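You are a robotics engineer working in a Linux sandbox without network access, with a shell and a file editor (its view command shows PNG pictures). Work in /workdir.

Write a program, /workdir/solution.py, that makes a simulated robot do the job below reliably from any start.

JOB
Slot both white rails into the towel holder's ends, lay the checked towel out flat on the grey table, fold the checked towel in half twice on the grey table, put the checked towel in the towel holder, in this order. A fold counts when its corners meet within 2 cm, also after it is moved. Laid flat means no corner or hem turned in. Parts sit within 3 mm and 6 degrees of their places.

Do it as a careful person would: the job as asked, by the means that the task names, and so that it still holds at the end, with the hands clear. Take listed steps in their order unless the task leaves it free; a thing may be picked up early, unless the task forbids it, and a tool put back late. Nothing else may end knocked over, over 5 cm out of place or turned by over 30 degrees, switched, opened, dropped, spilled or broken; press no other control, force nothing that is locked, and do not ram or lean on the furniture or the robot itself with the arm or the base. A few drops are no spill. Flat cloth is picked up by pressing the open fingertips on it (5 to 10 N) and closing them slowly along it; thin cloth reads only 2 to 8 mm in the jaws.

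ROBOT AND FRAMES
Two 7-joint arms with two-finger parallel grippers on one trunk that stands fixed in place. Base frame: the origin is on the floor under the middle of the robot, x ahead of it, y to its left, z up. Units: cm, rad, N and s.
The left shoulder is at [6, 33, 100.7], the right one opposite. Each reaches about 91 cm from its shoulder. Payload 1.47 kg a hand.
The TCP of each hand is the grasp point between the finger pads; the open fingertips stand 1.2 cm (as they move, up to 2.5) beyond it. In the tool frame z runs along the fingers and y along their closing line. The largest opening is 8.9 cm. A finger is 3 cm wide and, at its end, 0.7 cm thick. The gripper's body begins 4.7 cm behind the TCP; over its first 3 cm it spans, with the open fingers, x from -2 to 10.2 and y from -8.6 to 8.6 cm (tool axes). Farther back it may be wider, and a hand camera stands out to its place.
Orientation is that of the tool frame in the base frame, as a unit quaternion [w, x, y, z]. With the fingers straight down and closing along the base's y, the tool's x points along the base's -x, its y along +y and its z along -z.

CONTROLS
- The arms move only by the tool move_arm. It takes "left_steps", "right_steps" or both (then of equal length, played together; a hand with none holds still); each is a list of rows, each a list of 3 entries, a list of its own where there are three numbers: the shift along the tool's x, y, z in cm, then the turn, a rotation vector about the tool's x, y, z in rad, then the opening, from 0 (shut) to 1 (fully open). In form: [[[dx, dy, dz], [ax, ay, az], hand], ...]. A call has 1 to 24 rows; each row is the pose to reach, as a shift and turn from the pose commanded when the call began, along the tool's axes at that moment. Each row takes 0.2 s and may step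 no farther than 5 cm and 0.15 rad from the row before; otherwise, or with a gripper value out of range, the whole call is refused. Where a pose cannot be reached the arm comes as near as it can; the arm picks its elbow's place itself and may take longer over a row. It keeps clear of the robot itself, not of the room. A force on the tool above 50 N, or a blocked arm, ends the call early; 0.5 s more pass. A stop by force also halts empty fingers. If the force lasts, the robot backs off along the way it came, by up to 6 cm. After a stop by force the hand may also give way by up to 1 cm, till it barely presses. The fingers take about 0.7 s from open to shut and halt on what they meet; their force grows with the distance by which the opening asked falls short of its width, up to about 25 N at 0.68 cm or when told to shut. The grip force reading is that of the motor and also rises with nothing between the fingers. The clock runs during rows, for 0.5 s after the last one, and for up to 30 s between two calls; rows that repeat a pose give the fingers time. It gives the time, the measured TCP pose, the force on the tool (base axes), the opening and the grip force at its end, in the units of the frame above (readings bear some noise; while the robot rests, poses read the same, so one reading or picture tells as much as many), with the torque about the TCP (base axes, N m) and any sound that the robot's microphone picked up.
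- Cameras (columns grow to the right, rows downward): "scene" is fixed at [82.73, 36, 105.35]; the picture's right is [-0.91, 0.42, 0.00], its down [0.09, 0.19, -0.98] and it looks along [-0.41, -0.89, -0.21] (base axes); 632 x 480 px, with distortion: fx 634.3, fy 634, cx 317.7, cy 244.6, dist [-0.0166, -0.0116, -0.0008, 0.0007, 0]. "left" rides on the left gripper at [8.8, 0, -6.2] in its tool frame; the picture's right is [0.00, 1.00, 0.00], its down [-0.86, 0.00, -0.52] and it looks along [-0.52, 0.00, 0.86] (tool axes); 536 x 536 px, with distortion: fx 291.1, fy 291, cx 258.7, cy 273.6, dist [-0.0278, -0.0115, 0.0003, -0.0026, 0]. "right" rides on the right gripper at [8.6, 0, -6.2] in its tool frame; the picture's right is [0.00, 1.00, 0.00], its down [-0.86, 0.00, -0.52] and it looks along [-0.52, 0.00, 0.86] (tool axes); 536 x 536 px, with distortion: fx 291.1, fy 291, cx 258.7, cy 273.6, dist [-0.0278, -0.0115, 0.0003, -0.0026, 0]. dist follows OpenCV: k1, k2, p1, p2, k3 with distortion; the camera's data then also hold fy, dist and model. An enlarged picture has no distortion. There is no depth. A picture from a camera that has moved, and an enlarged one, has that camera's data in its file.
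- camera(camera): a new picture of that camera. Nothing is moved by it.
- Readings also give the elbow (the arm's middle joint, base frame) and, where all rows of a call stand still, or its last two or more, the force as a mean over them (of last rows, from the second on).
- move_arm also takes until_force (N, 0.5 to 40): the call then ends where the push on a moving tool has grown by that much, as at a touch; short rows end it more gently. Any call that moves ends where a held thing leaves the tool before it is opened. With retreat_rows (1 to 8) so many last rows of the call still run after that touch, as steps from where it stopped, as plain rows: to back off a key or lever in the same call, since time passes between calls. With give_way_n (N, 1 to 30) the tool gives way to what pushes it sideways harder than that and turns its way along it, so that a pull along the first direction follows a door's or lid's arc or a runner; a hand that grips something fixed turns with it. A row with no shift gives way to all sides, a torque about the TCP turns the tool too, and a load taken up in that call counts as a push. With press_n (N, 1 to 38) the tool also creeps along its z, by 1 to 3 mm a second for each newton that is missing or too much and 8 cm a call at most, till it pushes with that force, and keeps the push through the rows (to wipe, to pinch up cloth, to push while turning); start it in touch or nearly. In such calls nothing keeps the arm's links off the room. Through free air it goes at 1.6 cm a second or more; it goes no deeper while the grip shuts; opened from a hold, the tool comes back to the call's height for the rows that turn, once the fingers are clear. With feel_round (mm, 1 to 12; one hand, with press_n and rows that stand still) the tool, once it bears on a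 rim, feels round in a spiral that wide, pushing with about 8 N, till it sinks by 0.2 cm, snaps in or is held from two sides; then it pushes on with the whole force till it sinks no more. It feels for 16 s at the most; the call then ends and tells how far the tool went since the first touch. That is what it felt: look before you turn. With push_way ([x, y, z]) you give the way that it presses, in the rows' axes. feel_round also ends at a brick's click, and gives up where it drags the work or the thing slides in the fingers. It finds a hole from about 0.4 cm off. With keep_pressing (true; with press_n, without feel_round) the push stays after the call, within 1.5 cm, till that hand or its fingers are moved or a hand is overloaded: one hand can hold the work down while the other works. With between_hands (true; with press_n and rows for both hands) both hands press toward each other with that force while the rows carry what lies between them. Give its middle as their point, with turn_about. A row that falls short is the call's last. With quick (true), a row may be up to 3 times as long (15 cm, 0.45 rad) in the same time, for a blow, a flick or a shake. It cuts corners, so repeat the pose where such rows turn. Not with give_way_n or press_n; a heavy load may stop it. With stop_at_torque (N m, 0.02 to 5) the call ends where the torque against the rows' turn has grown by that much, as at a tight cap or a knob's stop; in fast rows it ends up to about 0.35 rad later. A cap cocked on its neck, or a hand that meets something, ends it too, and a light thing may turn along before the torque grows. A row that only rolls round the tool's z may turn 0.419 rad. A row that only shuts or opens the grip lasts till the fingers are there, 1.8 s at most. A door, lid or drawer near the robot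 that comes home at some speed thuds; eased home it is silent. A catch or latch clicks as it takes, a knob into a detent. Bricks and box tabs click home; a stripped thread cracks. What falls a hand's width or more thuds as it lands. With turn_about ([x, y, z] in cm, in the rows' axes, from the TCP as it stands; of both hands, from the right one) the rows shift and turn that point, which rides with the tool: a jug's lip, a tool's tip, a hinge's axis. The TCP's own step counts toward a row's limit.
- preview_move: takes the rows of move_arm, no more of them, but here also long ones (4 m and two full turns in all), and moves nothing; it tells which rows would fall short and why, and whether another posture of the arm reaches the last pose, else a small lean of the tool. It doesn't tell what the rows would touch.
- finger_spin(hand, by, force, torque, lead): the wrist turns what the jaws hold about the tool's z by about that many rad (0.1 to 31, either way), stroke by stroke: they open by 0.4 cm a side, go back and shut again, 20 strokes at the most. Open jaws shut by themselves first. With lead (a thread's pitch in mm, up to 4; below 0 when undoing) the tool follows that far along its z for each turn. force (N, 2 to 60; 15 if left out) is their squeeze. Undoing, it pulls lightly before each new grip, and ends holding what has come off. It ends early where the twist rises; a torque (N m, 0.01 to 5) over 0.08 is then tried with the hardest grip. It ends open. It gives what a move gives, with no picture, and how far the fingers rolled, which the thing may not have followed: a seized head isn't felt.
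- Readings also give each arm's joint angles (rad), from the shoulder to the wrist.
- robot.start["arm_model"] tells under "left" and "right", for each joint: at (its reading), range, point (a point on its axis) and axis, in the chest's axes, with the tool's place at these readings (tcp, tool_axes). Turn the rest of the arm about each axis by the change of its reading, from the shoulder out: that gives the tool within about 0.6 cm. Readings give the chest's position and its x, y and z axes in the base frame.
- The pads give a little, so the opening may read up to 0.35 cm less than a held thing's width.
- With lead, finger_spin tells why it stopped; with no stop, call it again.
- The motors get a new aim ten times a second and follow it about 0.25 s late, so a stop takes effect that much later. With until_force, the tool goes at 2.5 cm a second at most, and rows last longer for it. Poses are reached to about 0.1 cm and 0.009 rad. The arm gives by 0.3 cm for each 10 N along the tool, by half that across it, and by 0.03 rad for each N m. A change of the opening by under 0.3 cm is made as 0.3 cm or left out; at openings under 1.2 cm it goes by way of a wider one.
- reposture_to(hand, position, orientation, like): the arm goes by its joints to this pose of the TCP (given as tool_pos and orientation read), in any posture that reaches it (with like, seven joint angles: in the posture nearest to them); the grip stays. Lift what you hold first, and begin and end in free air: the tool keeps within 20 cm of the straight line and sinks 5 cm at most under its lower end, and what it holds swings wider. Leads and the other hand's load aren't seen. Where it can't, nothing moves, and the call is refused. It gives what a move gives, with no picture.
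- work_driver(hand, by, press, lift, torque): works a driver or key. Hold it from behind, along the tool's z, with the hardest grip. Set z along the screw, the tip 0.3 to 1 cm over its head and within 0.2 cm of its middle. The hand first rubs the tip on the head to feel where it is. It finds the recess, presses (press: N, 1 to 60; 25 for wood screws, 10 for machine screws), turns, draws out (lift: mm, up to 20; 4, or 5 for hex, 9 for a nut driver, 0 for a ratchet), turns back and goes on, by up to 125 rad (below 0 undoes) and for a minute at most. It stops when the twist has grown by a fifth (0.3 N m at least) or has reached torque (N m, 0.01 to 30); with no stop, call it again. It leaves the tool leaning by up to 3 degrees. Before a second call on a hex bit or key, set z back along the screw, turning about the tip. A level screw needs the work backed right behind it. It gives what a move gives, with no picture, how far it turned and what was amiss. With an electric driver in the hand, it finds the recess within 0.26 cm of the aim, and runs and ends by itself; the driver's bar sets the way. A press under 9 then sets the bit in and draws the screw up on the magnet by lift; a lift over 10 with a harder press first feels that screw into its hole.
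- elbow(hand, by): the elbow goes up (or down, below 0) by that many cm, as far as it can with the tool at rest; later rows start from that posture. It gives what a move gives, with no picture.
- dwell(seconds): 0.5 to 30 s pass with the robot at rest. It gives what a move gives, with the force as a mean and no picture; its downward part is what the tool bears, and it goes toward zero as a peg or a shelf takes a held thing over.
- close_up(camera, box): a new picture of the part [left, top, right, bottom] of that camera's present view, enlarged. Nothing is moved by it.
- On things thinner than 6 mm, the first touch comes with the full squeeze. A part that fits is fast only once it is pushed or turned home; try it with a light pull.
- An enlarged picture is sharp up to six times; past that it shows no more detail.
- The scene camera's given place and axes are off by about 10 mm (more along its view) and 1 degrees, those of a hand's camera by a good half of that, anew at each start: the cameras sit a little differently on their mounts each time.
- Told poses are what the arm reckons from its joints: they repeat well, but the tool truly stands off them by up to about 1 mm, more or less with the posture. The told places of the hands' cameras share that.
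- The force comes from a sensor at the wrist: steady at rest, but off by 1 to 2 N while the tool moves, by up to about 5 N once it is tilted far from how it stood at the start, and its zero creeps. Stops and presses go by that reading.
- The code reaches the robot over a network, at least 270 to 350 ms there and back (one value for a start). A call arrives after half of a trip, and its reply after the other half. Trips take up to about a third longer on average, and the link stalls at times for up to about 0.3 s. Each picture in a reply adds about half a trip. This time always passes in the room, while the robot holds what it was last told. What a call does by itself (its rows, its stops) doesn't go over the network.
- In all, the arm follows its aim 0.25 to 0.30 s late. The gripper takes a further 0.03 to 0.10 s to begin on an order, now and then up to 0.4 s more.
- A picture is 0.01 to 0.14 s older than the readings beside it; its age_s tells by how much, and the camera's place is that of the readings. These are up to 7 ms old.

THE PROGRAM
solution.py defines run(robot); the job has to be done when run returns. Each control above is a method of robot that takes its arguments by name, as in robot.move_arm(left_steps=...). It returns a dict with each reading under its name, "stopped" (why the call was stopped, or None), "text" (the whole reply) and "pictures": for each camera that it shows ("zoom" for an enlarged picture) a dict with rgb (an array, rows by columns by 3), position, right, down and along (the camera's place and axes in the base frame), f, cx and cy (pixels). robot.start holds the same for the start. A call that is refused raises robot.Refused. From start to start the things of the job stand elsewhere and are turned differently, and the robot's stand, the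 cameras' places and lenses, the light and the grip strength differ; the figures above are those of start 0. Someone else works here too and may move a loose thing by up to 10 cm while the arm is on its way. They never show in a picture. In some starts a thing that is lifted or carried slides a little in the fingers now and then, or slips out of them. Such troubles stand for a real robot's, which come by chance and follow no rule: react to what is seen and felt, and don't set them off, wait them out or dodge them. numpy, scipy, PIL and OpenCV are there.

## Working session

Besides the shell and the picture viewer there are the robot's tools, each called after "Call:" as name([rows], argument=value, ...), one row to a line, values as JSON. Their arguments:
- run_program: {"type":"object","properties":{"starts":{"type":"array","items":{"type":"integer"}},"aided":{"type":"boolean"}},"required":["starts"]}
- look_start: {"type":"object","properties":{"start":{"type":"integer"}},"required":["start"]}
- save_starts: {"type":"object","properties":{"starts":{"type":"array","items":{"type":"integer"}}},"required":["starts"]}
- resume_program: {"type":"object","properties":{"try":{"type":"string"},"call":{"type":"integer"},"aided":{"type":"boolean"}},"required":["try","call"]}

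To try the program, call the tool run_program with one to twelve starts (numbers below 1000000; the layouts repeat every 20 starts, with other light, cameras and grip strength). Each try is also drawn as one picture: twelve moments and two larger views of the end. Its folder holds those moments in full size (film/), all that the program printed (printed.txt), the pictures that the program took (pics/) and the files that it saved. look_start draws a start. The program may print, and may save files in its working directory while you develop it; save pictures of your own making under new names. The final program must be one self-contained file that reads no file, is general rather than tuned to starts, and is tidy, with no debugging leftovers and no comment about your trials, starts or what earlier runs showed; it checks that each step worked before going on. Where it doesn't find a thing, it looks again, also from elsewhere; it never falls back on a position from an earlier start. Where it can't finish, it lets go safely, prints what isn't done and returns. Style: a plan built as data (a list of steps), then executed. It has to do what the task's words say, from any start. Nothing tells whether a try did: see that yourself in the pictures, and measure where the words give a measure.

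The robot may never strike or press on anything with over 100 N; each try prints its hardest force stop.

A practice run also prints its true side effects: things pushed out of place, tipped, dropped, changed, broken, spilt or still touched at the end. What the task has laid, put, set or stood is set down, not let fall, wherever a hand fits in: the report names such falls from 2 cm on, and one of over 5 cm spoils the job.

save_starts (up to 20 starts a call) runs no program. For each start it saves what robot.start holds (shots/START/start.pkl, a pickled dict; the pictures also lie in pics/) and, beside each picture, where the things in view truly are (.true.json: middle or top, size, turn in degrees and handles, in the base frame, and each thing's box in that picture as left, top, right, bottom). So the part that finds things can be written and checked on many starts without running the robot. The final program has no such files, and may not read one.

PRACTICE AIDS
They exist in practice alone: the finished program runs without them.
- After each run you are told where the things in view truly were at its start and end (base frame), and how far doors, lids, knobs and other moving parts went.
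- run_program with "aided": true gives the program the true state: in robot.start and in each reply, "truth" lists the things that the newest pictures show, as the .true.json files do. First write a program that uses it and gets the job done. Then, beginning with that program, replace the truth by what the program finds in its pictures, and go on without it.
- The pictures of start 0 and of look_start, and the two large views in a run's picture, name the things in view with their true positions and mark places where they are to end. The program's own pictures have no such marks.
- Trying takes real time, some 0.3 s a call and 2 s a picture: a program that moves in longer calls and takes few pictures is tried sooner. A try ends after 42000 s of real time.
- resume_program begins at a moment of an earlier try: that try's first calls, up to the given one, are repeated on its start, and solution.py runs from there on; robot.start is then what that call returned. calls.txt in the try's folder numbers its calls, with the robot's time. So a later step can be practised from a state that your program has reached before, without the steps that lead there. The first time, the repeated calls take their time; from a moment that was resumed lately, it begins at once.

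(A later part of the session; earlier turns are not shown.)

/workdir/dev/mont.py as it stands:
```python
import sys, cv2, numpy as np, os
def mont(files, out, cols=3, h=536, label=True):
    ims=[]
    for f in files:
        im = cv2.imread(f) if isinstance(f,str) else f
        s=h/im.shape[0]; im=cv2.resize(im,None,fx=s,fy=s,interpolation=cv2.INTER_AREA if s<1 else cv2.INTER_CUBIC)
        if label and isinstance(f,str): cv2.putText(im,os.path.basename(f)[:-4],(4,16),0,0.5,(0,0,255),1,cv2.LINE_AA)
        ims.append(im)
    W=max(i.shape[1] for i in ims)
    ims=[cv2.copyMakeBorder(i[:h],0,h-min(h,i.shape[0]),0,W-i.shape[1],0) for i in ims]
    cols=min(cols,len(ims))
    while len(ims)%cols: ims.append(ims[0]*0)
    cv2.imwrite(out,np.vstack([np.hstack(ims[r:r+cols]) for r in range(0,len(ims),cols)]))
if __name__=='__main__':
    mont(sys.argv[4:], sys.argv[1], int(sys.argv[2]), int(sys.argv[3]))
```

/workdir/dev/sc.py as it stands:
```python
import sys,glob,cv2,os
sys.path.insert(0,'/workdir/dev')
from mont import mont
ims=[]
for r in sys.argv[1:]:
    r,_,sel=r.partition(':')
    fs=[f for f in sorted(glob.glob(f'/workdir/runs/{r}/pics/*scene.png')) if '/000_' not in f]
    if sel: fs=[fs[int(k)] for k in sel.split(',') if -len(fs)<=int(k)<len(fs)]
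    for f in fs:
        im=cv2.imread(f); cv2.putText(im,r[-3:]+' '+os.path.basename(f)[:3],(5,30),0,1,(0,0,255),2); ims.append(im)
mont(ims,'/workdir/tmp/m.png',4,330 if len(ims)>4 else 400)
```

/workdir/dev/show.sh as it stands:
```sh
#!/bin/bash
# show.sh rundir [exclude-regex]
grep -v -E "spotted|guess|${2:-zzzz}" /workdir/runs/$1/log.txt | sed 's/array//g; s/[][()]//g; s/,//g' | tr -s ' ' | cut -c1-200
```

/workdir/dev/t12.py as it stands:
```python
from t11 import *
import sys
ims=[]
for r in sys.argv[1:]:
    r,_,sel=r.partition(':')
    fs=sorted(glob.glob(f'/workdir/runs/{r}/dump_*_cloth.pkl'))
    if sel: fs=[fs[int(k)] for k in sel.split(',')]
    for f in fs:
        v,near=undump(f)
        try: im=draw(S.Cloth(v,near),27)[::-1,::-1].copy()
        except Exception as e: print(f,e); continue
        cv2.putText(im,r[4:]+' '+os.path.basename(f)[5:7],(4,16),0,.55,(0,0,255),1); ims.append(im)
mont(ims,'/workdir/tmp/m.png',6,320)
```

```bash
cd /workdir; cat dev/src_053/60_towel.py | sed -n 1,400p
```

```text
# ---------------------------------------------------------------- spreading the towel

SIDE = {"left": 1, "right": -1}
PRESS = 7.0
CORNER_GAP = 4.2
HOVER_Z = TABLE_Z + 9
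CORNER_DROP = 53.0
HANG_Z = TABLE_Z + 50
HEM_INSET, SIDE_INSET = 1.4, 3.0
CLOSEST_LOW, CLOSEST_HIGH = 22.0, 13.0
Needs = collections.namedtuple("Needs", "turns zones spans")
LANE = Needs((-0.05, 0.55), (("anything", 7, (24, 24, 17, 17)), ("tall things", 3, (9, 33, 21, 21))),
             ((SHOULDER["left"], (22, 12), 46, 74), (SHOULDER["right"], (22, -12), 46, 74)))


class TowelHands:
    """The ways in which the hands take cloth up and let it go."""

    def __init__(self, arms):
        self.arms = arms

    @staticmethod
    def pair(spot, half, z, turn, gap=0.0, lean=0.0):
        """Both hands side by side across a spot, their fingertips at height z and leant so far ahead."""
        return {hand: fingertips_at(hand, at_height(spot.at(0, SIDE[hand] * half), z), spot.angle + turn, gap,
                                    lean * heading(spot.angle)) for hand in HANDS}

    def work_jaws(self, gaps, shifts, **options):
        """Takes the jaws through these openings; each hand's shift is shared out over the way from open to shut."""
        start = {hand: (self.arms.pos(hand), self.arms.axes(hand)) for hand in shifts}
        self.arms.play([{hand: (pos + at_height(shifts[hand], 0) * (gap - gaps[0]) / (gaps[-1] - gaps[0]), axes, gap)
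                         for hand, (pos, axes) in start.items()} for gap in gaps], **options)

    def touch(self, places, gap, **descent):
        """Sets the open fingertips on the cloth. places maps hands to a point and a yaw."""
        def over(z):
            return {hand: fingertips_at(hand, at_height(point, z), yaw, gap) for hand, (point, yaw) in places.items()}

        self.arms.go(over(HOVER_Z), rest=1)
        self.arms.go(over(TABLE_Z + 0.4), step=1.2, **descent)

    def gather(self, hands, gap, shifts=None):
        """Presses the fingertips down and closes them along the cloth."""
        arms = self.arms
        self.work_jaws([gap, *np.linspace(gap, 1.4, 6), 0.0], shifts or dict.fromkeys(hands, (0, 0)), press_n=PRESS)
        log("pinch", [(hand, arms.fingertips(hand), arms.width(hand), arms.force(hand)[2], arms.here(hand).lean) for hand in hands])
        if min(arms.width(hand) for hand in hands) < 0.17:
            self.release(hands, gap, shifts and {hand: -shift for hand, shift in shifts.items()})
            raise Missed("a pinch caught too little cloth")
        arms.holding |= set(hands)

    def pinch(self, places, gap, shifts=None, **descent):
        self.touch(places, gap, **descent)
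        self.gather(list(places), gap, shifts)

    def move(self, *legs, **options):
        """Moves with cloth in the jaws, and makes sure that it is still there."""
        whole_way = self.arms.go(*legs, **options)
        log("  moved", self.arms.readings["t"], [(hand, self.arms.fingertips(hand), self.arms.width(hand)) for hand in sorted(self.arms.holding)])
        if any(self.arms.width(hand) < 0.07 for hand in self.arms.holding):
            raise Slipped("the towel has left the jaws")
        return whole_way

    def release(self, hands, gap=CORNER_GAP, shifts=None, **options):
        self.arms.holding -= set(hands)
        self.work_jaws([0.0, *np.linspace(1.5, gap, 4), gap], shifts or dict.fromkeys(hands, (0, 0)), **options)
        self.raise_hands(hands)

    def raise_hands(self, hands, z=HOVER_Z + 6):
        arms = self.arms
        arms.go({hand: arms.shifted(hand, np.array([0, 0, max(0.0, z - arms.fingertips(hand)[2])])) for hand in hands})

    def span(self):
        return np.linalg.norm(self.arms.fingertips("left") - self.arms.fingertips("right"))

    def tauten(self, spot, z, widest):
        """Draws the hands apart till the cloth between them pulls; gives half of a span that is just short of that."""
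        self.move(self.pair(spot, widest, z, PI), step=0.5, until_force=4)
        log("taut", self.span(), self.arms.force("left"), self.arms.force("right"))
        return self.span() / 2 - 0.5

    def shake(self, way):
        """Shakes the hanging towel this way and back, so that corners caught in its folds fall out."""
        start = {hand: (self.arms.pos(hand), self.arms.axes(hand)) for hand in self.arms.holding}
        truth('scene')
        self.arms.play([{hand: (pos + at_height(swing * way, 0), axes, 0.0) for hand, (pos, axes) in start.items()}
                        for swing in (10, 0) * 4 + (0,) * 6], quick=True)
        truth('scene')


class Spreader(TowelHands):
    """Finds the towel, opens it out and lays it flat."""

    def __init__(self, arms, eye):
        super().__init__(arms)
        self.eye = eye
        self.holder = self.table = self.lane = self.where = self.trail = self.tail = self.cloth = None
        self.strung_out = False

    def survey(self, holder):
        """Finds the towel and the free part of the table, and chooses the lane in which it is to lie."""
        middle = np.array([52.0, holder.centre[1] + 40])
        views = [self.eye.look(middle + [0, aside], 55) for aside in (-10, 14)]
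        self.holder, self.table = holder, Table(views, middle, holder)
        self.lane = next(self.table.spots(*LANE))
        self.where = self.lane.centre

    def observe(self, distance=46, z=CLOTH_Z):
        """The whole towel as seen from above; it is looked for all round where it was last."""
        self.arms.go({"left": PARKED["left"]})
        others = [self.lane.centre, self.holder.centre[:2], self.lane.at(-10, 25), self.lane.at(20), self.lane.at(-20)]
        for _ in range(8):
            try:
                view = self.eye.look(self.where, distance)
                cloth = Cloth(view, self.where, z)
                dump("cloth", (view, self.where))
            except Trouble:
                if not others:
                    raise
                self.where, distance = others.pop(0), 55
                continue
            self.where = cloth.centre
            if cloth.whole:
                self.cloth = cloth
                log("cloth", cloth.centre, cloth.area, [round(c.flaw, 1) for c in cloth.corners()[:4]])
                return cloth
            distance = min(distance + 5, 58)
        raise Trouble("the towel could not be brought into view")

    def glance(self, point):
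        """The towel near a point, seen from the right while the left hand holds it."""
        self.arms.go({"right": fingertips_at("right", at_height(point + [0, -2], TABLE_Z + 22), PI / 2, FULL_GAP)}, rest=1)
        view = self.eye.snap()
        dump("cloth", (view, point))
        return Cloth(view, point)

    def corner_grips(self, hand, corner, depth):
        """The ways to pinch a corner, each a cost, a point and a yaw. The jaws close along an edge, as the weave runs."""
        for (along, across), half_turns in itertools.product((corner.edges, corner.edges[::-1]), (0, 1)):
            point = corner.tip + depth * (SIDE_INSET * along + HEM_INSET * across)
            yaw = nearest_turn(angle_of(along) - PI / 2 + half_turns * PI, easy_yaw(hand, point), 2 * PI)
            aim = fingertips_at(hand, at_height(point, TABLE_Z), yaw, CORNER_GAP)
            tight = 1 - self.table.room(Spot(point, yaw).border(10.5, 4, 7.5, 7.5), "tall things").min()
            far = stretch(hand, aim.pos, orientation(yaw, aim.lean)) - WRIST_RANGE
            yield (0.15 * (yaw - easy_yaw(hand, point))**2 + 1.5 * np.linalg.norm(aim.lean)**2 + max(tight, 0) +
                   max(far, 0) + max(2 - self.table.room(point), 0)), point, yaw

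    def pinch_corner(self, hand, corners, look_again):
        """Pinches the handiest of the corners; after a miss it looks again and reaches deeper."""
        for depth in (1.1, 1.4, 1.7):
            _, point, yaw = min(((2 * corner.flaw + cost, point, yaw) for corner in corners or look_again()
                                 for cost, point, yaw in self.corner_grips(hand, corner, depth)), key=lambda way: way[0])
            with contextlib.suppress(Missed):
                return self.pinch({hand: (point, yaw)}, CORNER_GAP)
            corners = None
        raise Trouble("the towel's corner cannot be pinched")

    def tips(self, hand, point, z):
        return {hand: fingertips_at(hand, at_height(point, z), self.lane.angle + PI, 0.0)}

    def nearest(self, ahead, half, least):
        """The place along the lane, no nearer than ahead, that keeps both hands so far from their shoulders."""
        while any(np.linalg.norm(self.lane.at(ahead, SIDE[hand] * half) - SHOULDER[hand][:2]) < least for hand in HANDS):
            ahead += 1
        return ahead

    def fetch(self, cloth):
        """Brings a towel that has fallen in or by the holder back to the lane."""
        arms = self.arms
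        points, depth = cloth.chart.points[cloth.mask], ndimage.distance_transform_edt(cloth.mask)[cloth.mask]
        to_rim = abs((abs(self.holder.to_local(at_height(points, TABLE_Z))[:, :2]) - HOLDER_SIZE[:2] / 2).max(1))
        point = points[np.argmax(np.minimum(depth * cloth.chart.cell, 4) + np.minimum(to_rim, 8))]
        self.pinch({"right": (point, closing_yaw("right", point, heading(self.holder.angle)))}, 6.0, until_force=5)
        self.move({"right": arms.shifted("right", np.array([0, 0, 45]))}, self.tips("right", self.lane.at(12, -5), TABLE_Z + 45), step=3)
        self.put_down()

    def heap_corners(self):
        """The corners of the towel as it lies. If it has been strung out, the end that hung lowest is a true one."""
        cloth = self.observe()
        if (abs(self.holder.to_local(at_height(cloth.centre, TABLE_Z))[:2]) < HOLDER_SIZE[:2] / 2 + 6).all():
            self.fetch(cloth)
            cloth = self.observe()
        self.arms.go({"right": PARKED["right"]})
        corners, tail = cloth.corners(), cloth.tip_toward(-heading(self.lane.angle))
        return corners + [replace(tail, flaw=min(tail.flaw, 1.0) if self.strung_out else 9.0)]

    def find_tail(self):
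        self.tail = self.glance(self.trail.at(-29)).tip_toward(-heading(self.trail.angle))
        log("tail", self.tail.tip, self.tail.flaw, np.linalg.norm(self.tail.tip - self.trail.centre))
        truth()
        return [self.tail]

    def hang_by_corner(self):
        """Hangs the towel from a corner, and lowers it so that the opposite corner brushes along the table."""
        self.pinch_corner("left", None, self.heap_corners)
        self.strung_out = False
        self.trail = line = Spot(self.lane.at(-9, -3), self.lane.angle + 1.1).moved(26)
        self.move({"left": self.arms.shifted("left", np.array([0, 0, 12]))},
                  self.tips("left", line.at(-39), TABLE_Z + CORNER_DROP + 3), step=3, rest=1)
        self.shake(-outward("left", line.at(-39)))
        self.move(self.tips("left", line.at(-37), TABLE_Z + CORNER_DROP), self.tips("left", line.at(-22), TABLE_Z + CORNER_DROP - 6),
                  self.tips("left", line.centre, TABLE_Z + 28), step=2.5)
        if np.linalg.norm(self.find_tail()[0].tip - line.centre) < 21:
            raise Trouble("the towel does not hang to its full length")

    def stretch_diagonal(self):
        """Takes the opposite corner too, and stretches the towel so that the other two corners hang apart."""
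        spot = self.lane.moved(self.nearest(-21, 11, CLOSEST_LOW) + 15)
        self.pinch_corner("right", [self.tail], self.find_tail)
        self.move({"right": self.arms.shifted("right", np.array([0, 0, 8]))}, self.pair(spot, 18, TABLE_Z + 32, PI), step=3)
        half = self.tauten(spot, TABLE_Z + 32, 26)
        self.move(self.pair(spot.moved(9), half, TABLE_Z + 30, PI), step=2, rest=3)
        self.move(self.pair(spot.moved(7), half, TABLE_Z + 27, PI), self.pair(spot.moved(-3), half, TABLE_Z + 22, PI),
                  self.pair(spot.moved(-14), half, TABLE_Z + 11, PI), step=2.5)
        self.move(self.tips("right", spot.at(-15, -11), TABLE_Z + 2), step=2.5)
        self.release(["right"])
        self.where = spot.at(3, half - 16)

    def next_corners(self):
        cloth = self.glance(self.where)
        corners = [corner for corner in cloth.corners() if np.linalg.norm(corner.tip - self.where) < 10]
        truth()
        log("next corner", [(c.tip, c.flaw) for c in cloth.corners()[:3]], self.where)
        if not corners:
            raise Trouble("no corner lies beside the held one")
        return corners

    def lay_roughly(self):
        """Takes the corner next to the left hand's, and lays the towel down so that its other end lies open."""
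        self.pinch_corner("right", None, self.next_corners)
        self.move({"right": self.arms.shifted("right", np.array([0, 0, 10]))}, self.pair(self.lane.moved(-5), 10.5, TABLE_Z + 22, PI), step=3)
        self.lay_back(self.hang_by_hem(10.5))

    def hang_by_hem(self, half):
        """Lifts the towel clear by both hands, stretches it and shakes it out; gives half the hands' span."""
        spot = self.lane.moved(-8)
        self.move(self.pair(spot, half, HANG_Z, PI), step=3)
        half = self.tauten(spot, HANG_Z, 14.5)
        self.move(self.pair(spot, half, HANG_Z, PI))
        self.shake(-heading(spot.angle))
        return half

    def lay_back(self, half):
        """Lays the hanging towel down toward the robot; what does not fit in the lane piles up at its near end."""
        lane = self.lane
        start = max(ahead for ahead in range(-20, 27) if all(
            np.linalg.norm(lane.at(ahead, SIDE[hand] * half) - SHOULDER[hand][:2]) < 78 for hand in HANDS))
        run = min(start - 21 - self.nearest(-26, half, CLOSEST_LOW), 36.5)
        path = [(start - 1, 46.5), (start - 15, 38.5), (start - 15 - run, 38.5 - run), (start - 15 - run + min(36.5 - run, 6), 2)]
        self.move(self.pair(lane.moved(start), half, HANG_Z, PI), step=2.5, rest=3)
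        truth('scene')
        self.move(*[self.pair(lane.moved(ahead), half, TABLE_Z + height, PI) for ahead, height in path], step=2.5)
        self.release(HANDS)
        self.where = lane.at(start - 12 - run / 2)

    def lay_away(self, half):
        """Lays the hanging towel down away from the robot, in the direction in which the held hem points."""
        start = self.nearest(-32, half, CLOSEST_HIGH)
        end = max(start + 51, 22)

        def along(*path):
            return [self.pair(self.lane.moved(ahead), half, TABLE_Z + height, PI) for ahead, height in path]

        self.move(*along((start, HANG_Z - TABLE_Z)), step=2, rest=3)
        truth('scene')
        self.move(*along((start + 2, 46.5), (start + 12, 41), (end - 4, 2.5)), step=2.5)
        self.move(*along((end, 0.6)), step=1.2)
        self.release(HANDS, shifts={hand: SIDE[hand] * CORNER_GAP / 2 * left_of(heading(self.lane.angle)) for hand in HANDS})
        self.where = self.lane.at(end - 22)

    def relay(self, cloth):
        """Lifts the towel by its far end. If that is an open hem it is laid out; else it is turned end for end."""
        corners = {hand: cloth.tip_toward(heading(self.lane.angle + SIDE[hand] * PI / 4)) for hand in HANDS}
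        across = corners["left"].tip - corners["right"].tip
        spot = Spot((corners["left"].tip + corners["right"].tip) / 2, angle_of(across) - PI / 2)
        if np.linalg.norm(across) < 25 or math.cos(spot.angle - self.lane.angle) < 0.8:
            raise Trouble("the towel's far end does not lie open")
        edges = {hand: corners[hand].edges[::-SIDE[hand]] for hand in HANDS}
        is_hem = np.linalg.norm(across) < TOWEL_WIDTH + 1.5 and all(
            corners[hand].flaw < TRUE_CORNER and abs(edges[hand][0] @ unit(across)) > 0.85 for hand in HANDS)
        log("far end", is_hem, np.linalg.norm(across), [(c.tip, c.flaw) for c in corners.values()])
        places, shifts = {}, {}
        for hand in HANDS:
            hem, side = edges[hand] if is_hem else (-SIDE[hand] * unit(across), -heading(spot.angle))
            point = corners[hand].tip + (SIDE_INSET * hem + HEM_INSET * side if is_hem else 4 * corners[hand].inward)
            places[hand], shifts[hand] = (point, angle_of(hem) - SIDE[hand] * PI / 2), is_hem * CORNER_GAP / 2 * hem
        self.arms.go(self.pair(spot, np.linalg.norm(across) / 2, HOVER_Z + 12, PI, CORNER_GAP))
        self.pinch(places, CORNER_GAP, shifts=shifts)
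        half = min(self.span() / 2, 11)
        self.move(self.pair(spot.moved(-5), half, TABLE_Z + 12, PI), step=3)
        (self.lay_away if is_hem else self.lay_back)(self.hang_by_hem(half))

    def is_flat(self, cloth):
        corners, stray = cloth.quadrangle()
        sides = np.linalg.norm(corners - np.roll(corners, -1, 0), axis=1)
        log("flat?", sides, stray, cloth.area / (TOWEL_LENGTH * TOWEL_WIDTH), corners.ravel())
        return stray < 1.1 and (abs(sides - [TOWEL_LENGTH, TOWEL_WIDTH] * 2) < [1.3, 2.2] * 2).all()

    def lay_flat(self):
        """Lays the towel down again and again, till it is seen to be flat."""
        for _ in range(6):
            cloth = self.observe()
            truth()
            if self.is_flat(cloth):
                return
            with contextlib.suppress(Missed):
                self.relay(cloth)
        raise Trouble("the towel does not come to lie flat")

    def string_out(self, hand):
        """Lays the towel that hangs from this hand along the lane, so that its lowest end lies open."""
        start = self.nearest(-27, 0, CLOSEST_LOW)
        end = max(ahead for ahead in range(-20, 21) if np.linalg.norm(self.lane.at(ahead) - SHOULDER[hand][:2]) < 82)
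        self.move(self.tips(hand, self.lane.at(start), TABLE_Z + CORNER_DROP + 3), step=3, rest=3)
        self.move(*[self.tips(hand, self.lane.at(ahead), TABLE_Z + height)
                    for ahead, height in ((start + 2, CORNER_DROP), (start + 17, CORNER_DROP - 7), (end, 2.5))], step=2.5)
        self.strung_out = True

    def put_down(self):
        """Frees the hands. If one still holds the towel, it first sets it down in the lane."""
        arms = self.arms
        keepers = [hand for hand in HANDS if hand in arms.holding and arms.width(hand) > 0.07][:1]
        arms.holding = set(keepers)
        others = [hand for hand in HANDS if hand not in keepers]
        self.release(others)
        arms.go({hand: PARKED[hand] for hand in others})
        self.where = self.lane.centre
        for hand in keepers:
            tips = arms.fingertips(hand)
            with contextlib.suppress(Slipped):
                if tips[2] < TABLE_Z + 15 and self.table.room(tips) > 0:
                    self.move({hand: arms.shifted(hand, np.array([0, 0, TABLE_Z + 2.5 - tips[2]]))}, step=2.5)
                else:
                    self.string_out(hand)
            self.release([hand])
```

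```bash
cd /workdir; bash dev/show.sh 056_start164 "^spot" | sed -n '/take the towel by/,$p'
```

```text
STEP take the towel by a corner 130.0
cloth 47.53 -5.17 289.08 0.9 1.7 1.8 2.1
grip left 2.0 56.01 0.42 1.92 2.49
pinch 'left' 56.22 0.42 74.12 0.37 7.9 0.01 -0. 
STEP take it by a hem 152.9
 moved 159.0 'left' 46.19 -4.6 131.28 0.25
 TRUTH -4.8 -4.0 5.6 -0.2 4.6 15.8 -0.9 2.4 55.2 5.9 -2.9 30.7 46.65 -5.88 0.08 133.3 pairs 27.3 39.5 14.1 25.9 50.2 17.8
 moved 168.8 'left' 39.24 -20.12 130.86 0.25
 moved 173.9 'left' 51.98 16.8 102.07 0.25
 TRUTH -6.6 -19.8 0.1 -0.6 1.0 0.1 1.4 13.2 26.6 6.0 5.6 0.4 49.55 5.25 0.23 103.5 pairs 28.4 29.2 21.6 27.6 43. 8.1
tail 38.75 -12.58 2.59 32.18
grip right 5.33 42.75 -12.34 4.35 4.45
pinch 'right' 42.85 -12.34 74.22 0.15 7.1 0.01 -0. 
 TRUTH -6.5 -19.9 0.1 -0.8 1.0 0.1 1.4 13.1 26.6 6.0 5.9 0.3 49.55 5.43 0.23 103.5 pairs 28.7 29.2 21.7 27.7 43.1 8.3
tail 39.06 -12.91 2.28 32.36
grip right 4.7 43.32 -11.5 4.45 4.57
pinch 'right' 43.41 -11.44 74.29 0.53 6.7 0.01 0.01
 moved 218.6 'left' 44.5 6.77 106.02 0.25 'right' 47.67 -15.62 105.63 0.25
 moved 226.4 'left' 42.46 21.2 105.91 0.25 'right' 49.65 -30.08 105.95 0.25
taut 51.78 0.2 -3.2 0.3 -1. 3.3 -0.2
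 TRUTH 2.8 -25.4 31.6 1.2 -7.8 16.1 -5.3 30.4 30.3 1.1 2.8 17.5 46.65 -7.6 0.19 107.3 pairs 31.6 41.3 23.5 31.1 56.4 10.7
 moved 229.4 'left' 51.33 22.93 104.04 0.25 'right' 58.4 -27.57 104.03 0.25
 moved 233.1 'left' 28.42 19.7 85.07 0.25 'right' 35.59 -30.76 85. 0.25
 moved 235.4 'left' 29.87 17.5 84. 0.25 'right' 32.72 -17.36 76.06 0.25
 TRUTH 0.4 -17.8 1.7 4.0 -6.6 0.8 -6.9 23.8 8.5 2.3 0.6 0.1 35.65 -4.6 0.23 85.4 pairs 18.6 33.2 11.8 26.3 42.8 7.4
flaps -7.1 -5.9 2.01 -7.7 2.2 2.87 -11. -14. 3.43 -19.3 -6.5 4.01 -17.8 -11.3 6.91
 moved 254.7 'left' 45.94 -4.36 131.72 0.25
 TRUTH 3.6 -0.1 6.1 -2.8 -2.7 16.9 1.8 4.0 55.5 -2.5 -1.3 31.4 43.65 -7.62 0.07 133.7 pairs 26.1 39.4 12.8 25. 49.6 14.6
 moved 264.3 'left' 39.34 -20.16 130.98 0.25
 moved 269.4 'left' 51.87 16.79 101.95 0.25
 TRUTH -3.6 -19.9 0.8 -5.2 -5.2 0.1 2.7 13.2 26.4 6.0 12.0 0.3 48.07 5.22 0.22 103.3 pairs 33.3 33.1 14.8 26.3 42.3 20.5
tail 45.41 -14.53 1.14 31.98
grip right 2.49 49.35 -13.57 4.53 4.47
pinch 'right' 49.35 -13.52 74.25 0.43 6.6 -0.01 0. 
 moved 293.5 'left' 44.51 6.72 106.03 0.25 'right' 47.41 -15.56 105.63 0.25
 moved 301.3 'left' 42.43 21.21 105.95 0.25 'right' 49.73 -30.06 106.06 0.25
taut 51.79 0.5 -3.6 0.2 -0.8 3.6 -0.4
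 TRUTH 4.3 -28.6 30.4 0.1 -6.0 8.7 -5.1 28.7 30.4 0.7 5.9 12.2 46.5 -5.9 0.15 107.6 pairs 39.2 41.3 31.6 29.7 58.1 12.4
 moved 304.3 'left' 51.34 23. 103.98 0.25 'right' 58.35 -27.58 103.93 0.25
 moved 308.0 'left' 28.41 19.76 85.07 0.25 'right' 35.68 -30.77 84.96 0.25
 moved 311.1 'left' 29.89 17.47 83.99 0.25 'right' 32.75 -17.54 76.03 0.25
 TRUTH -3.8 -20.3 0.9 7.4 -6.4 0.1 -8.8 22.0 8.4 5.0 4.6 0.1 37.65 -3.05 0.32 85.4 pairs 26.5 33.7 17.9 23.7 43.3 11.3
flaps -0.7 7.3 1.03 -18. -14.9 1.12 -0.1 -5.7 1.39 -18.6 -8.8 3.49
grip right 1.49 40.66 4.2 3.9 3.14
pinch 'right' 40.74 4.28 74.17 0.37 7.2 0. 0.01
 moved 340.6 'left' 44.57 6.76 105.97 0.25 'right' 47.68 -15.49 105.71 0.25
 moved 342.4 'left' 44.28 7.95 105.98 0.25 'right' 47.84 -16.76 105.76 0.25
taut 24.96 0. -2.4 0.4 -0.3 2.7 0.2
 TRUTH -7.4 -12.8 0.5 5.4 0.9 0.1 -1.2 18.4 30.7 3.3 -6.4 29.3 44.62 -9.07 0.2 107.4 pairs 31.4 35.9 18.8 25.2 43.9 30.2
STEP lay it down by that hem 342.4
 moved 345.3 'left' 42.48 7.23 121.99 0.25 'right' 45.7 -16.65 121.97 0.25
 TRUTH 2.1 -18.0 6.6 -1.5 13.6 6.5 -2.5 14.2 46.8 1.8 -9.8 45.5 43.95 -5.65 0.08 123.5 pairs 39.7 40.3 31.7 24.5 51.7 45.6
 moved 357.9 'left' 72.28 11.34 120.85 0.25 'right' 75.49 -12.3 120.96 0.25
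 TRUTH -1.9 -16.1 3.0 0.3 15.4 6.6 -1.7 12.5 45.8 3.2 -11.8 45.0 73.88 0.7 0.1 123.0 pairs 42.5 39.4 31.8 24.8 51.5 47.1
 moved 365.9 'left' 29.58 5.29 75.96 0.25 'right' 32.92 -18.39 75.95 0.25
STEP lay the towel flat 369.0
cloth 46.04 -7.46 1268.77 0.4 0.6 0.8 2.3
 TRUTH 17.8 -16.8 0.8 14.6 16.4 0.1 -16.5 13.0 0.3 -15.8 -12.6 1.1 48.03 -5.55 0.8 77.5 pairs 33.9 31.3 33.3 25.5 45.4 42. 
flat? 37.34 32.57 39.14 33.44 1.08 0.61 0.25 1.08 0.26 63.42 10.91 26.25 7.32 27.52 -25.22 66.55 -22.38
hem? 66.29 -22.14 0.38 0.11 26.7 33.36
relay 65.02 -5.59 0.09 {'left': 1.7 'right': 1.7} -11.67
pinch 'left' 59.84 8.76 74.14 0.31 7.0 0.01 -0. 'right' 62.43 -20.81 74.15 0.25 6.1 0.01 -0. 
 moved 395.4 'left' 54.58 8.36 85.4 0.31 'right' 57.03 -20.99 85.62 0.25
 moved 399.1 'left' 42.12 9.73 122.07 0.31 'right' 46.14 -19.36 121.99 0.25
 TRUTH 3.2 -16.9 46.7 -2.5 15.4 46.6 -2.0 16.3 5.8 1.2 -14.7 6.3 44.27 -4.08 0.08 123.9 pairs 40.5 40.8 32.8 31.2 52.9 50.4
 moved 412.4 'left' 17.41 6.51 118.82 0.31 'right' 21.35 -22.73 118.93 0.25
 TRUTH 4.2 -16.6 43.7 -1.3 16.0 43.1 -3.8 15.6 2.5 0.8 -15.0 3.4 18.58 -7.8 0.07 120.5 pairs 40.5 40.7 33.1 31. 52.9 50.4
 moved 420.1 'left' 64.81 12.96 77.37 0.31 'right' 68.91 -16.01 77.3 0.25
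 moved 422.2 'left' 62.36 12.68 75.02 0.31 'right' 66.35 -16.53 75.02 0.25
 TRUTH 22.6 -13.9 0.8 17.8 18.8 0.1 -22.8 13.5 0.1 -17.5 -18.3 1.4 45.73 -4.18 0.88 77.4 pairs 40.3 40.9 33.1 32.3 53. 51.2
 TRUTH 23.3 -13.8 0.2 18.0 18.7 0.3 -23.3 13.4 0.1 -18.0 -18.4 1.4 46.2 -4.12 0.89 77.4 pairs 41.6 41.6 32.9 32.3 54. 51.7
dragged 'left' 72.67 14.16 74.28 0. -0.2 1.4 'right' 76.75 -14.93 74.41 -0.2 0.3 0.1
cloth 55.46 -0.48 1570.92 0.2 0.3 0.7 0.9
 TRUTH 23.2 -17.0 0.7 23.3 16.0 0.1 -23.6 16.6 0.1 -23.1 -15.7 1.4 55.35 -0.33 0.99 75.4 pairs 46.3 46.9 33. 32.3 57.6 56.2
flat? 46.54 33.23 47.17 33.4 0.89 0.08 0.34 0.89 0.39 78.75 15.88 32.21 16.51 31.78 -16.71 78.94 -17.52
hem? 79.09 -17.05 0.19 0.11 26.85 33.46
relay 78.87 -0.45 0.0 {'left': 1.7 'right': 1.7} 0.72
dragged 'left' 67.33 14.38 74.17 1.2 -0.5 4.8 'right' 67.16 -15.31 74.15 1.1 -0.1 6.2
cloth 55. -0.42 1537.44 0.2 0.3 0.7 0.8
 TRUTH 22.5 -17.2 0.6 23.0 16.2 0.1 -23.0 16.7 0.1 -22.5 -15.6 1.4 54.75 -0.38 0.97 75.7 pairs 44.9 45.9 33.4 32.3 56.7 55.4
flat? 45.86 33.08 45.86 33.55 0.93 0.21 0.33 0.93 0.26 78.05 15.99 32.19 16.45 31.82 -16.62 77.68 -17.55
hem? 77.61 -17.34 0.25 0.14 26.85 33.63
relay 77.92 -0.74 -0.02 {'left': 1.7 'right': 1.7} 0.18
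dragged 'left' 67.41 14.39 74.16 1.4 -0.4 5.9 'right' 66.62 -15.39 74.18 0.9 0.6 5.2
cloth 54.61 -0.39 1509.83 0.2 0.4 0.7 0.7
 TRUTH 21.9 -17.2 0.6 22.7 16.2 0.1 -22.5 16.7 0.1 -22.0 -15.6 1.4 54.33 -0.38 0.96 75.8 pairs 43.9 45.2 33.4 32.3 55.9 54.9
flat? 45.22 33.11 44.83 33.53 0.88 0.3 0.3 0.88 0.18 77.45 16.02 32.23 16.44 31.84 -16.66 76.66 -17.5 
hem? 76.68 -17.44 0.21 0.14 26.85 33.66
relay 77.12 -0.84 -0.03 {'left': 1.7 'right': 1.7} -0.41
pinch 'left' 73.69 14.16 74.15 0.43 6.8 0. -0. 'right' 72.63 -15.52 74.13 0.31 6.7 0.01 0.01
 moved 547.9 'left' 68.38 14.19 85.3 0.25 'right' 67.54 -15.16 85.5 0.28
 moved 552.2 'left' 42.12 9.56 122.07 0.25 'right' 46.18 -19.15 122.12 0.28
 TRUTH 3.7 -16.7 46.8 -2.1 15.6 46.5 -3.1 16.0 5.7 1.7 -15.0 6.4 44.05 -4.33 0.07 123.9 pairs 40.5 40.8 32.8 31.4 53. 50.6
 moved 564.9 'left' 17.37 6.34 118.89 0.25 'right' 21.36 -22.73 119. 0.28
 TRUTH 4.4 -16.5 43.7 -1.2 16.1 43.2 -4.0 15.6 2.5 0.9 -15.2 3.4 18.43 -8.1 0.07 120.5 pairs 40.5 40.8 33.1 31.2 52.9 50.7
 moved 572.6 'left' 64.77 13.09 77.28 0.25 'right' 68.87 -16.16 77.28 0.28
 moved 574.3 'left' 62.37 12.74 75.01 0.25 'right' 66.43 -16.41 75.06 0.28
 TRUTH 22.6 -13.8 0.6 17.8 18.8 0.1 -22.9 13.4 0.1 -17.6 -18.5 1.4 45.77 -4.33 0.89 77.3 pairs 40.5 41.1 33. 32.4 53. 51.4
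 TRUTH 24.2 -13.4 0.2 17.6 18.8 0.3 -23.6 13.2 0.1 -18.3 -18.6 1.4 46.48 -4.15 0.9 77.4 pairs 42.8 41.6 32.8 32.4 54.7 51.9
dragged 'left' 72.63 14.18 74.4 0. -0.6 0.6 'right' 76.78 -14.9 74.3 -0.9 0.1 0.8
cloth 52.98 -2.32 1501.73 0.4 0.4 0.7 1.2
 TRUTH 25.8 -13.5 0.5 19.1 16.1 0.1 -24.2 14.8 0.1 -20.5 -17.4 1.4 52.95 -2.4 0.95 77.0 pairs 46.5 43.3 30.4 32.4 57.5 51.9
flat? 44.28 33.22 45.91 32.98 1.53 0.3 0.42 0.84 0.77 73.2 15.83 29.04 12.6 31.92 -20.49 77.69 -16.85
hem? 79.25 -15.68 0.38 0.72 24.15 33.27
hem? 72.55 16.61 1.23 0.25 8.1 33.06
TROUBLE Trouble"the towel's far hem does not lie open"
```

```bash
cd /workdir; python3 dev/sc.py 056_start164; ls runs/056_start164/pics | wc -l; cp tmp/m.png tmp/m1.png; cd dev; python3 t12.py 056_start164
```

```text
124
```

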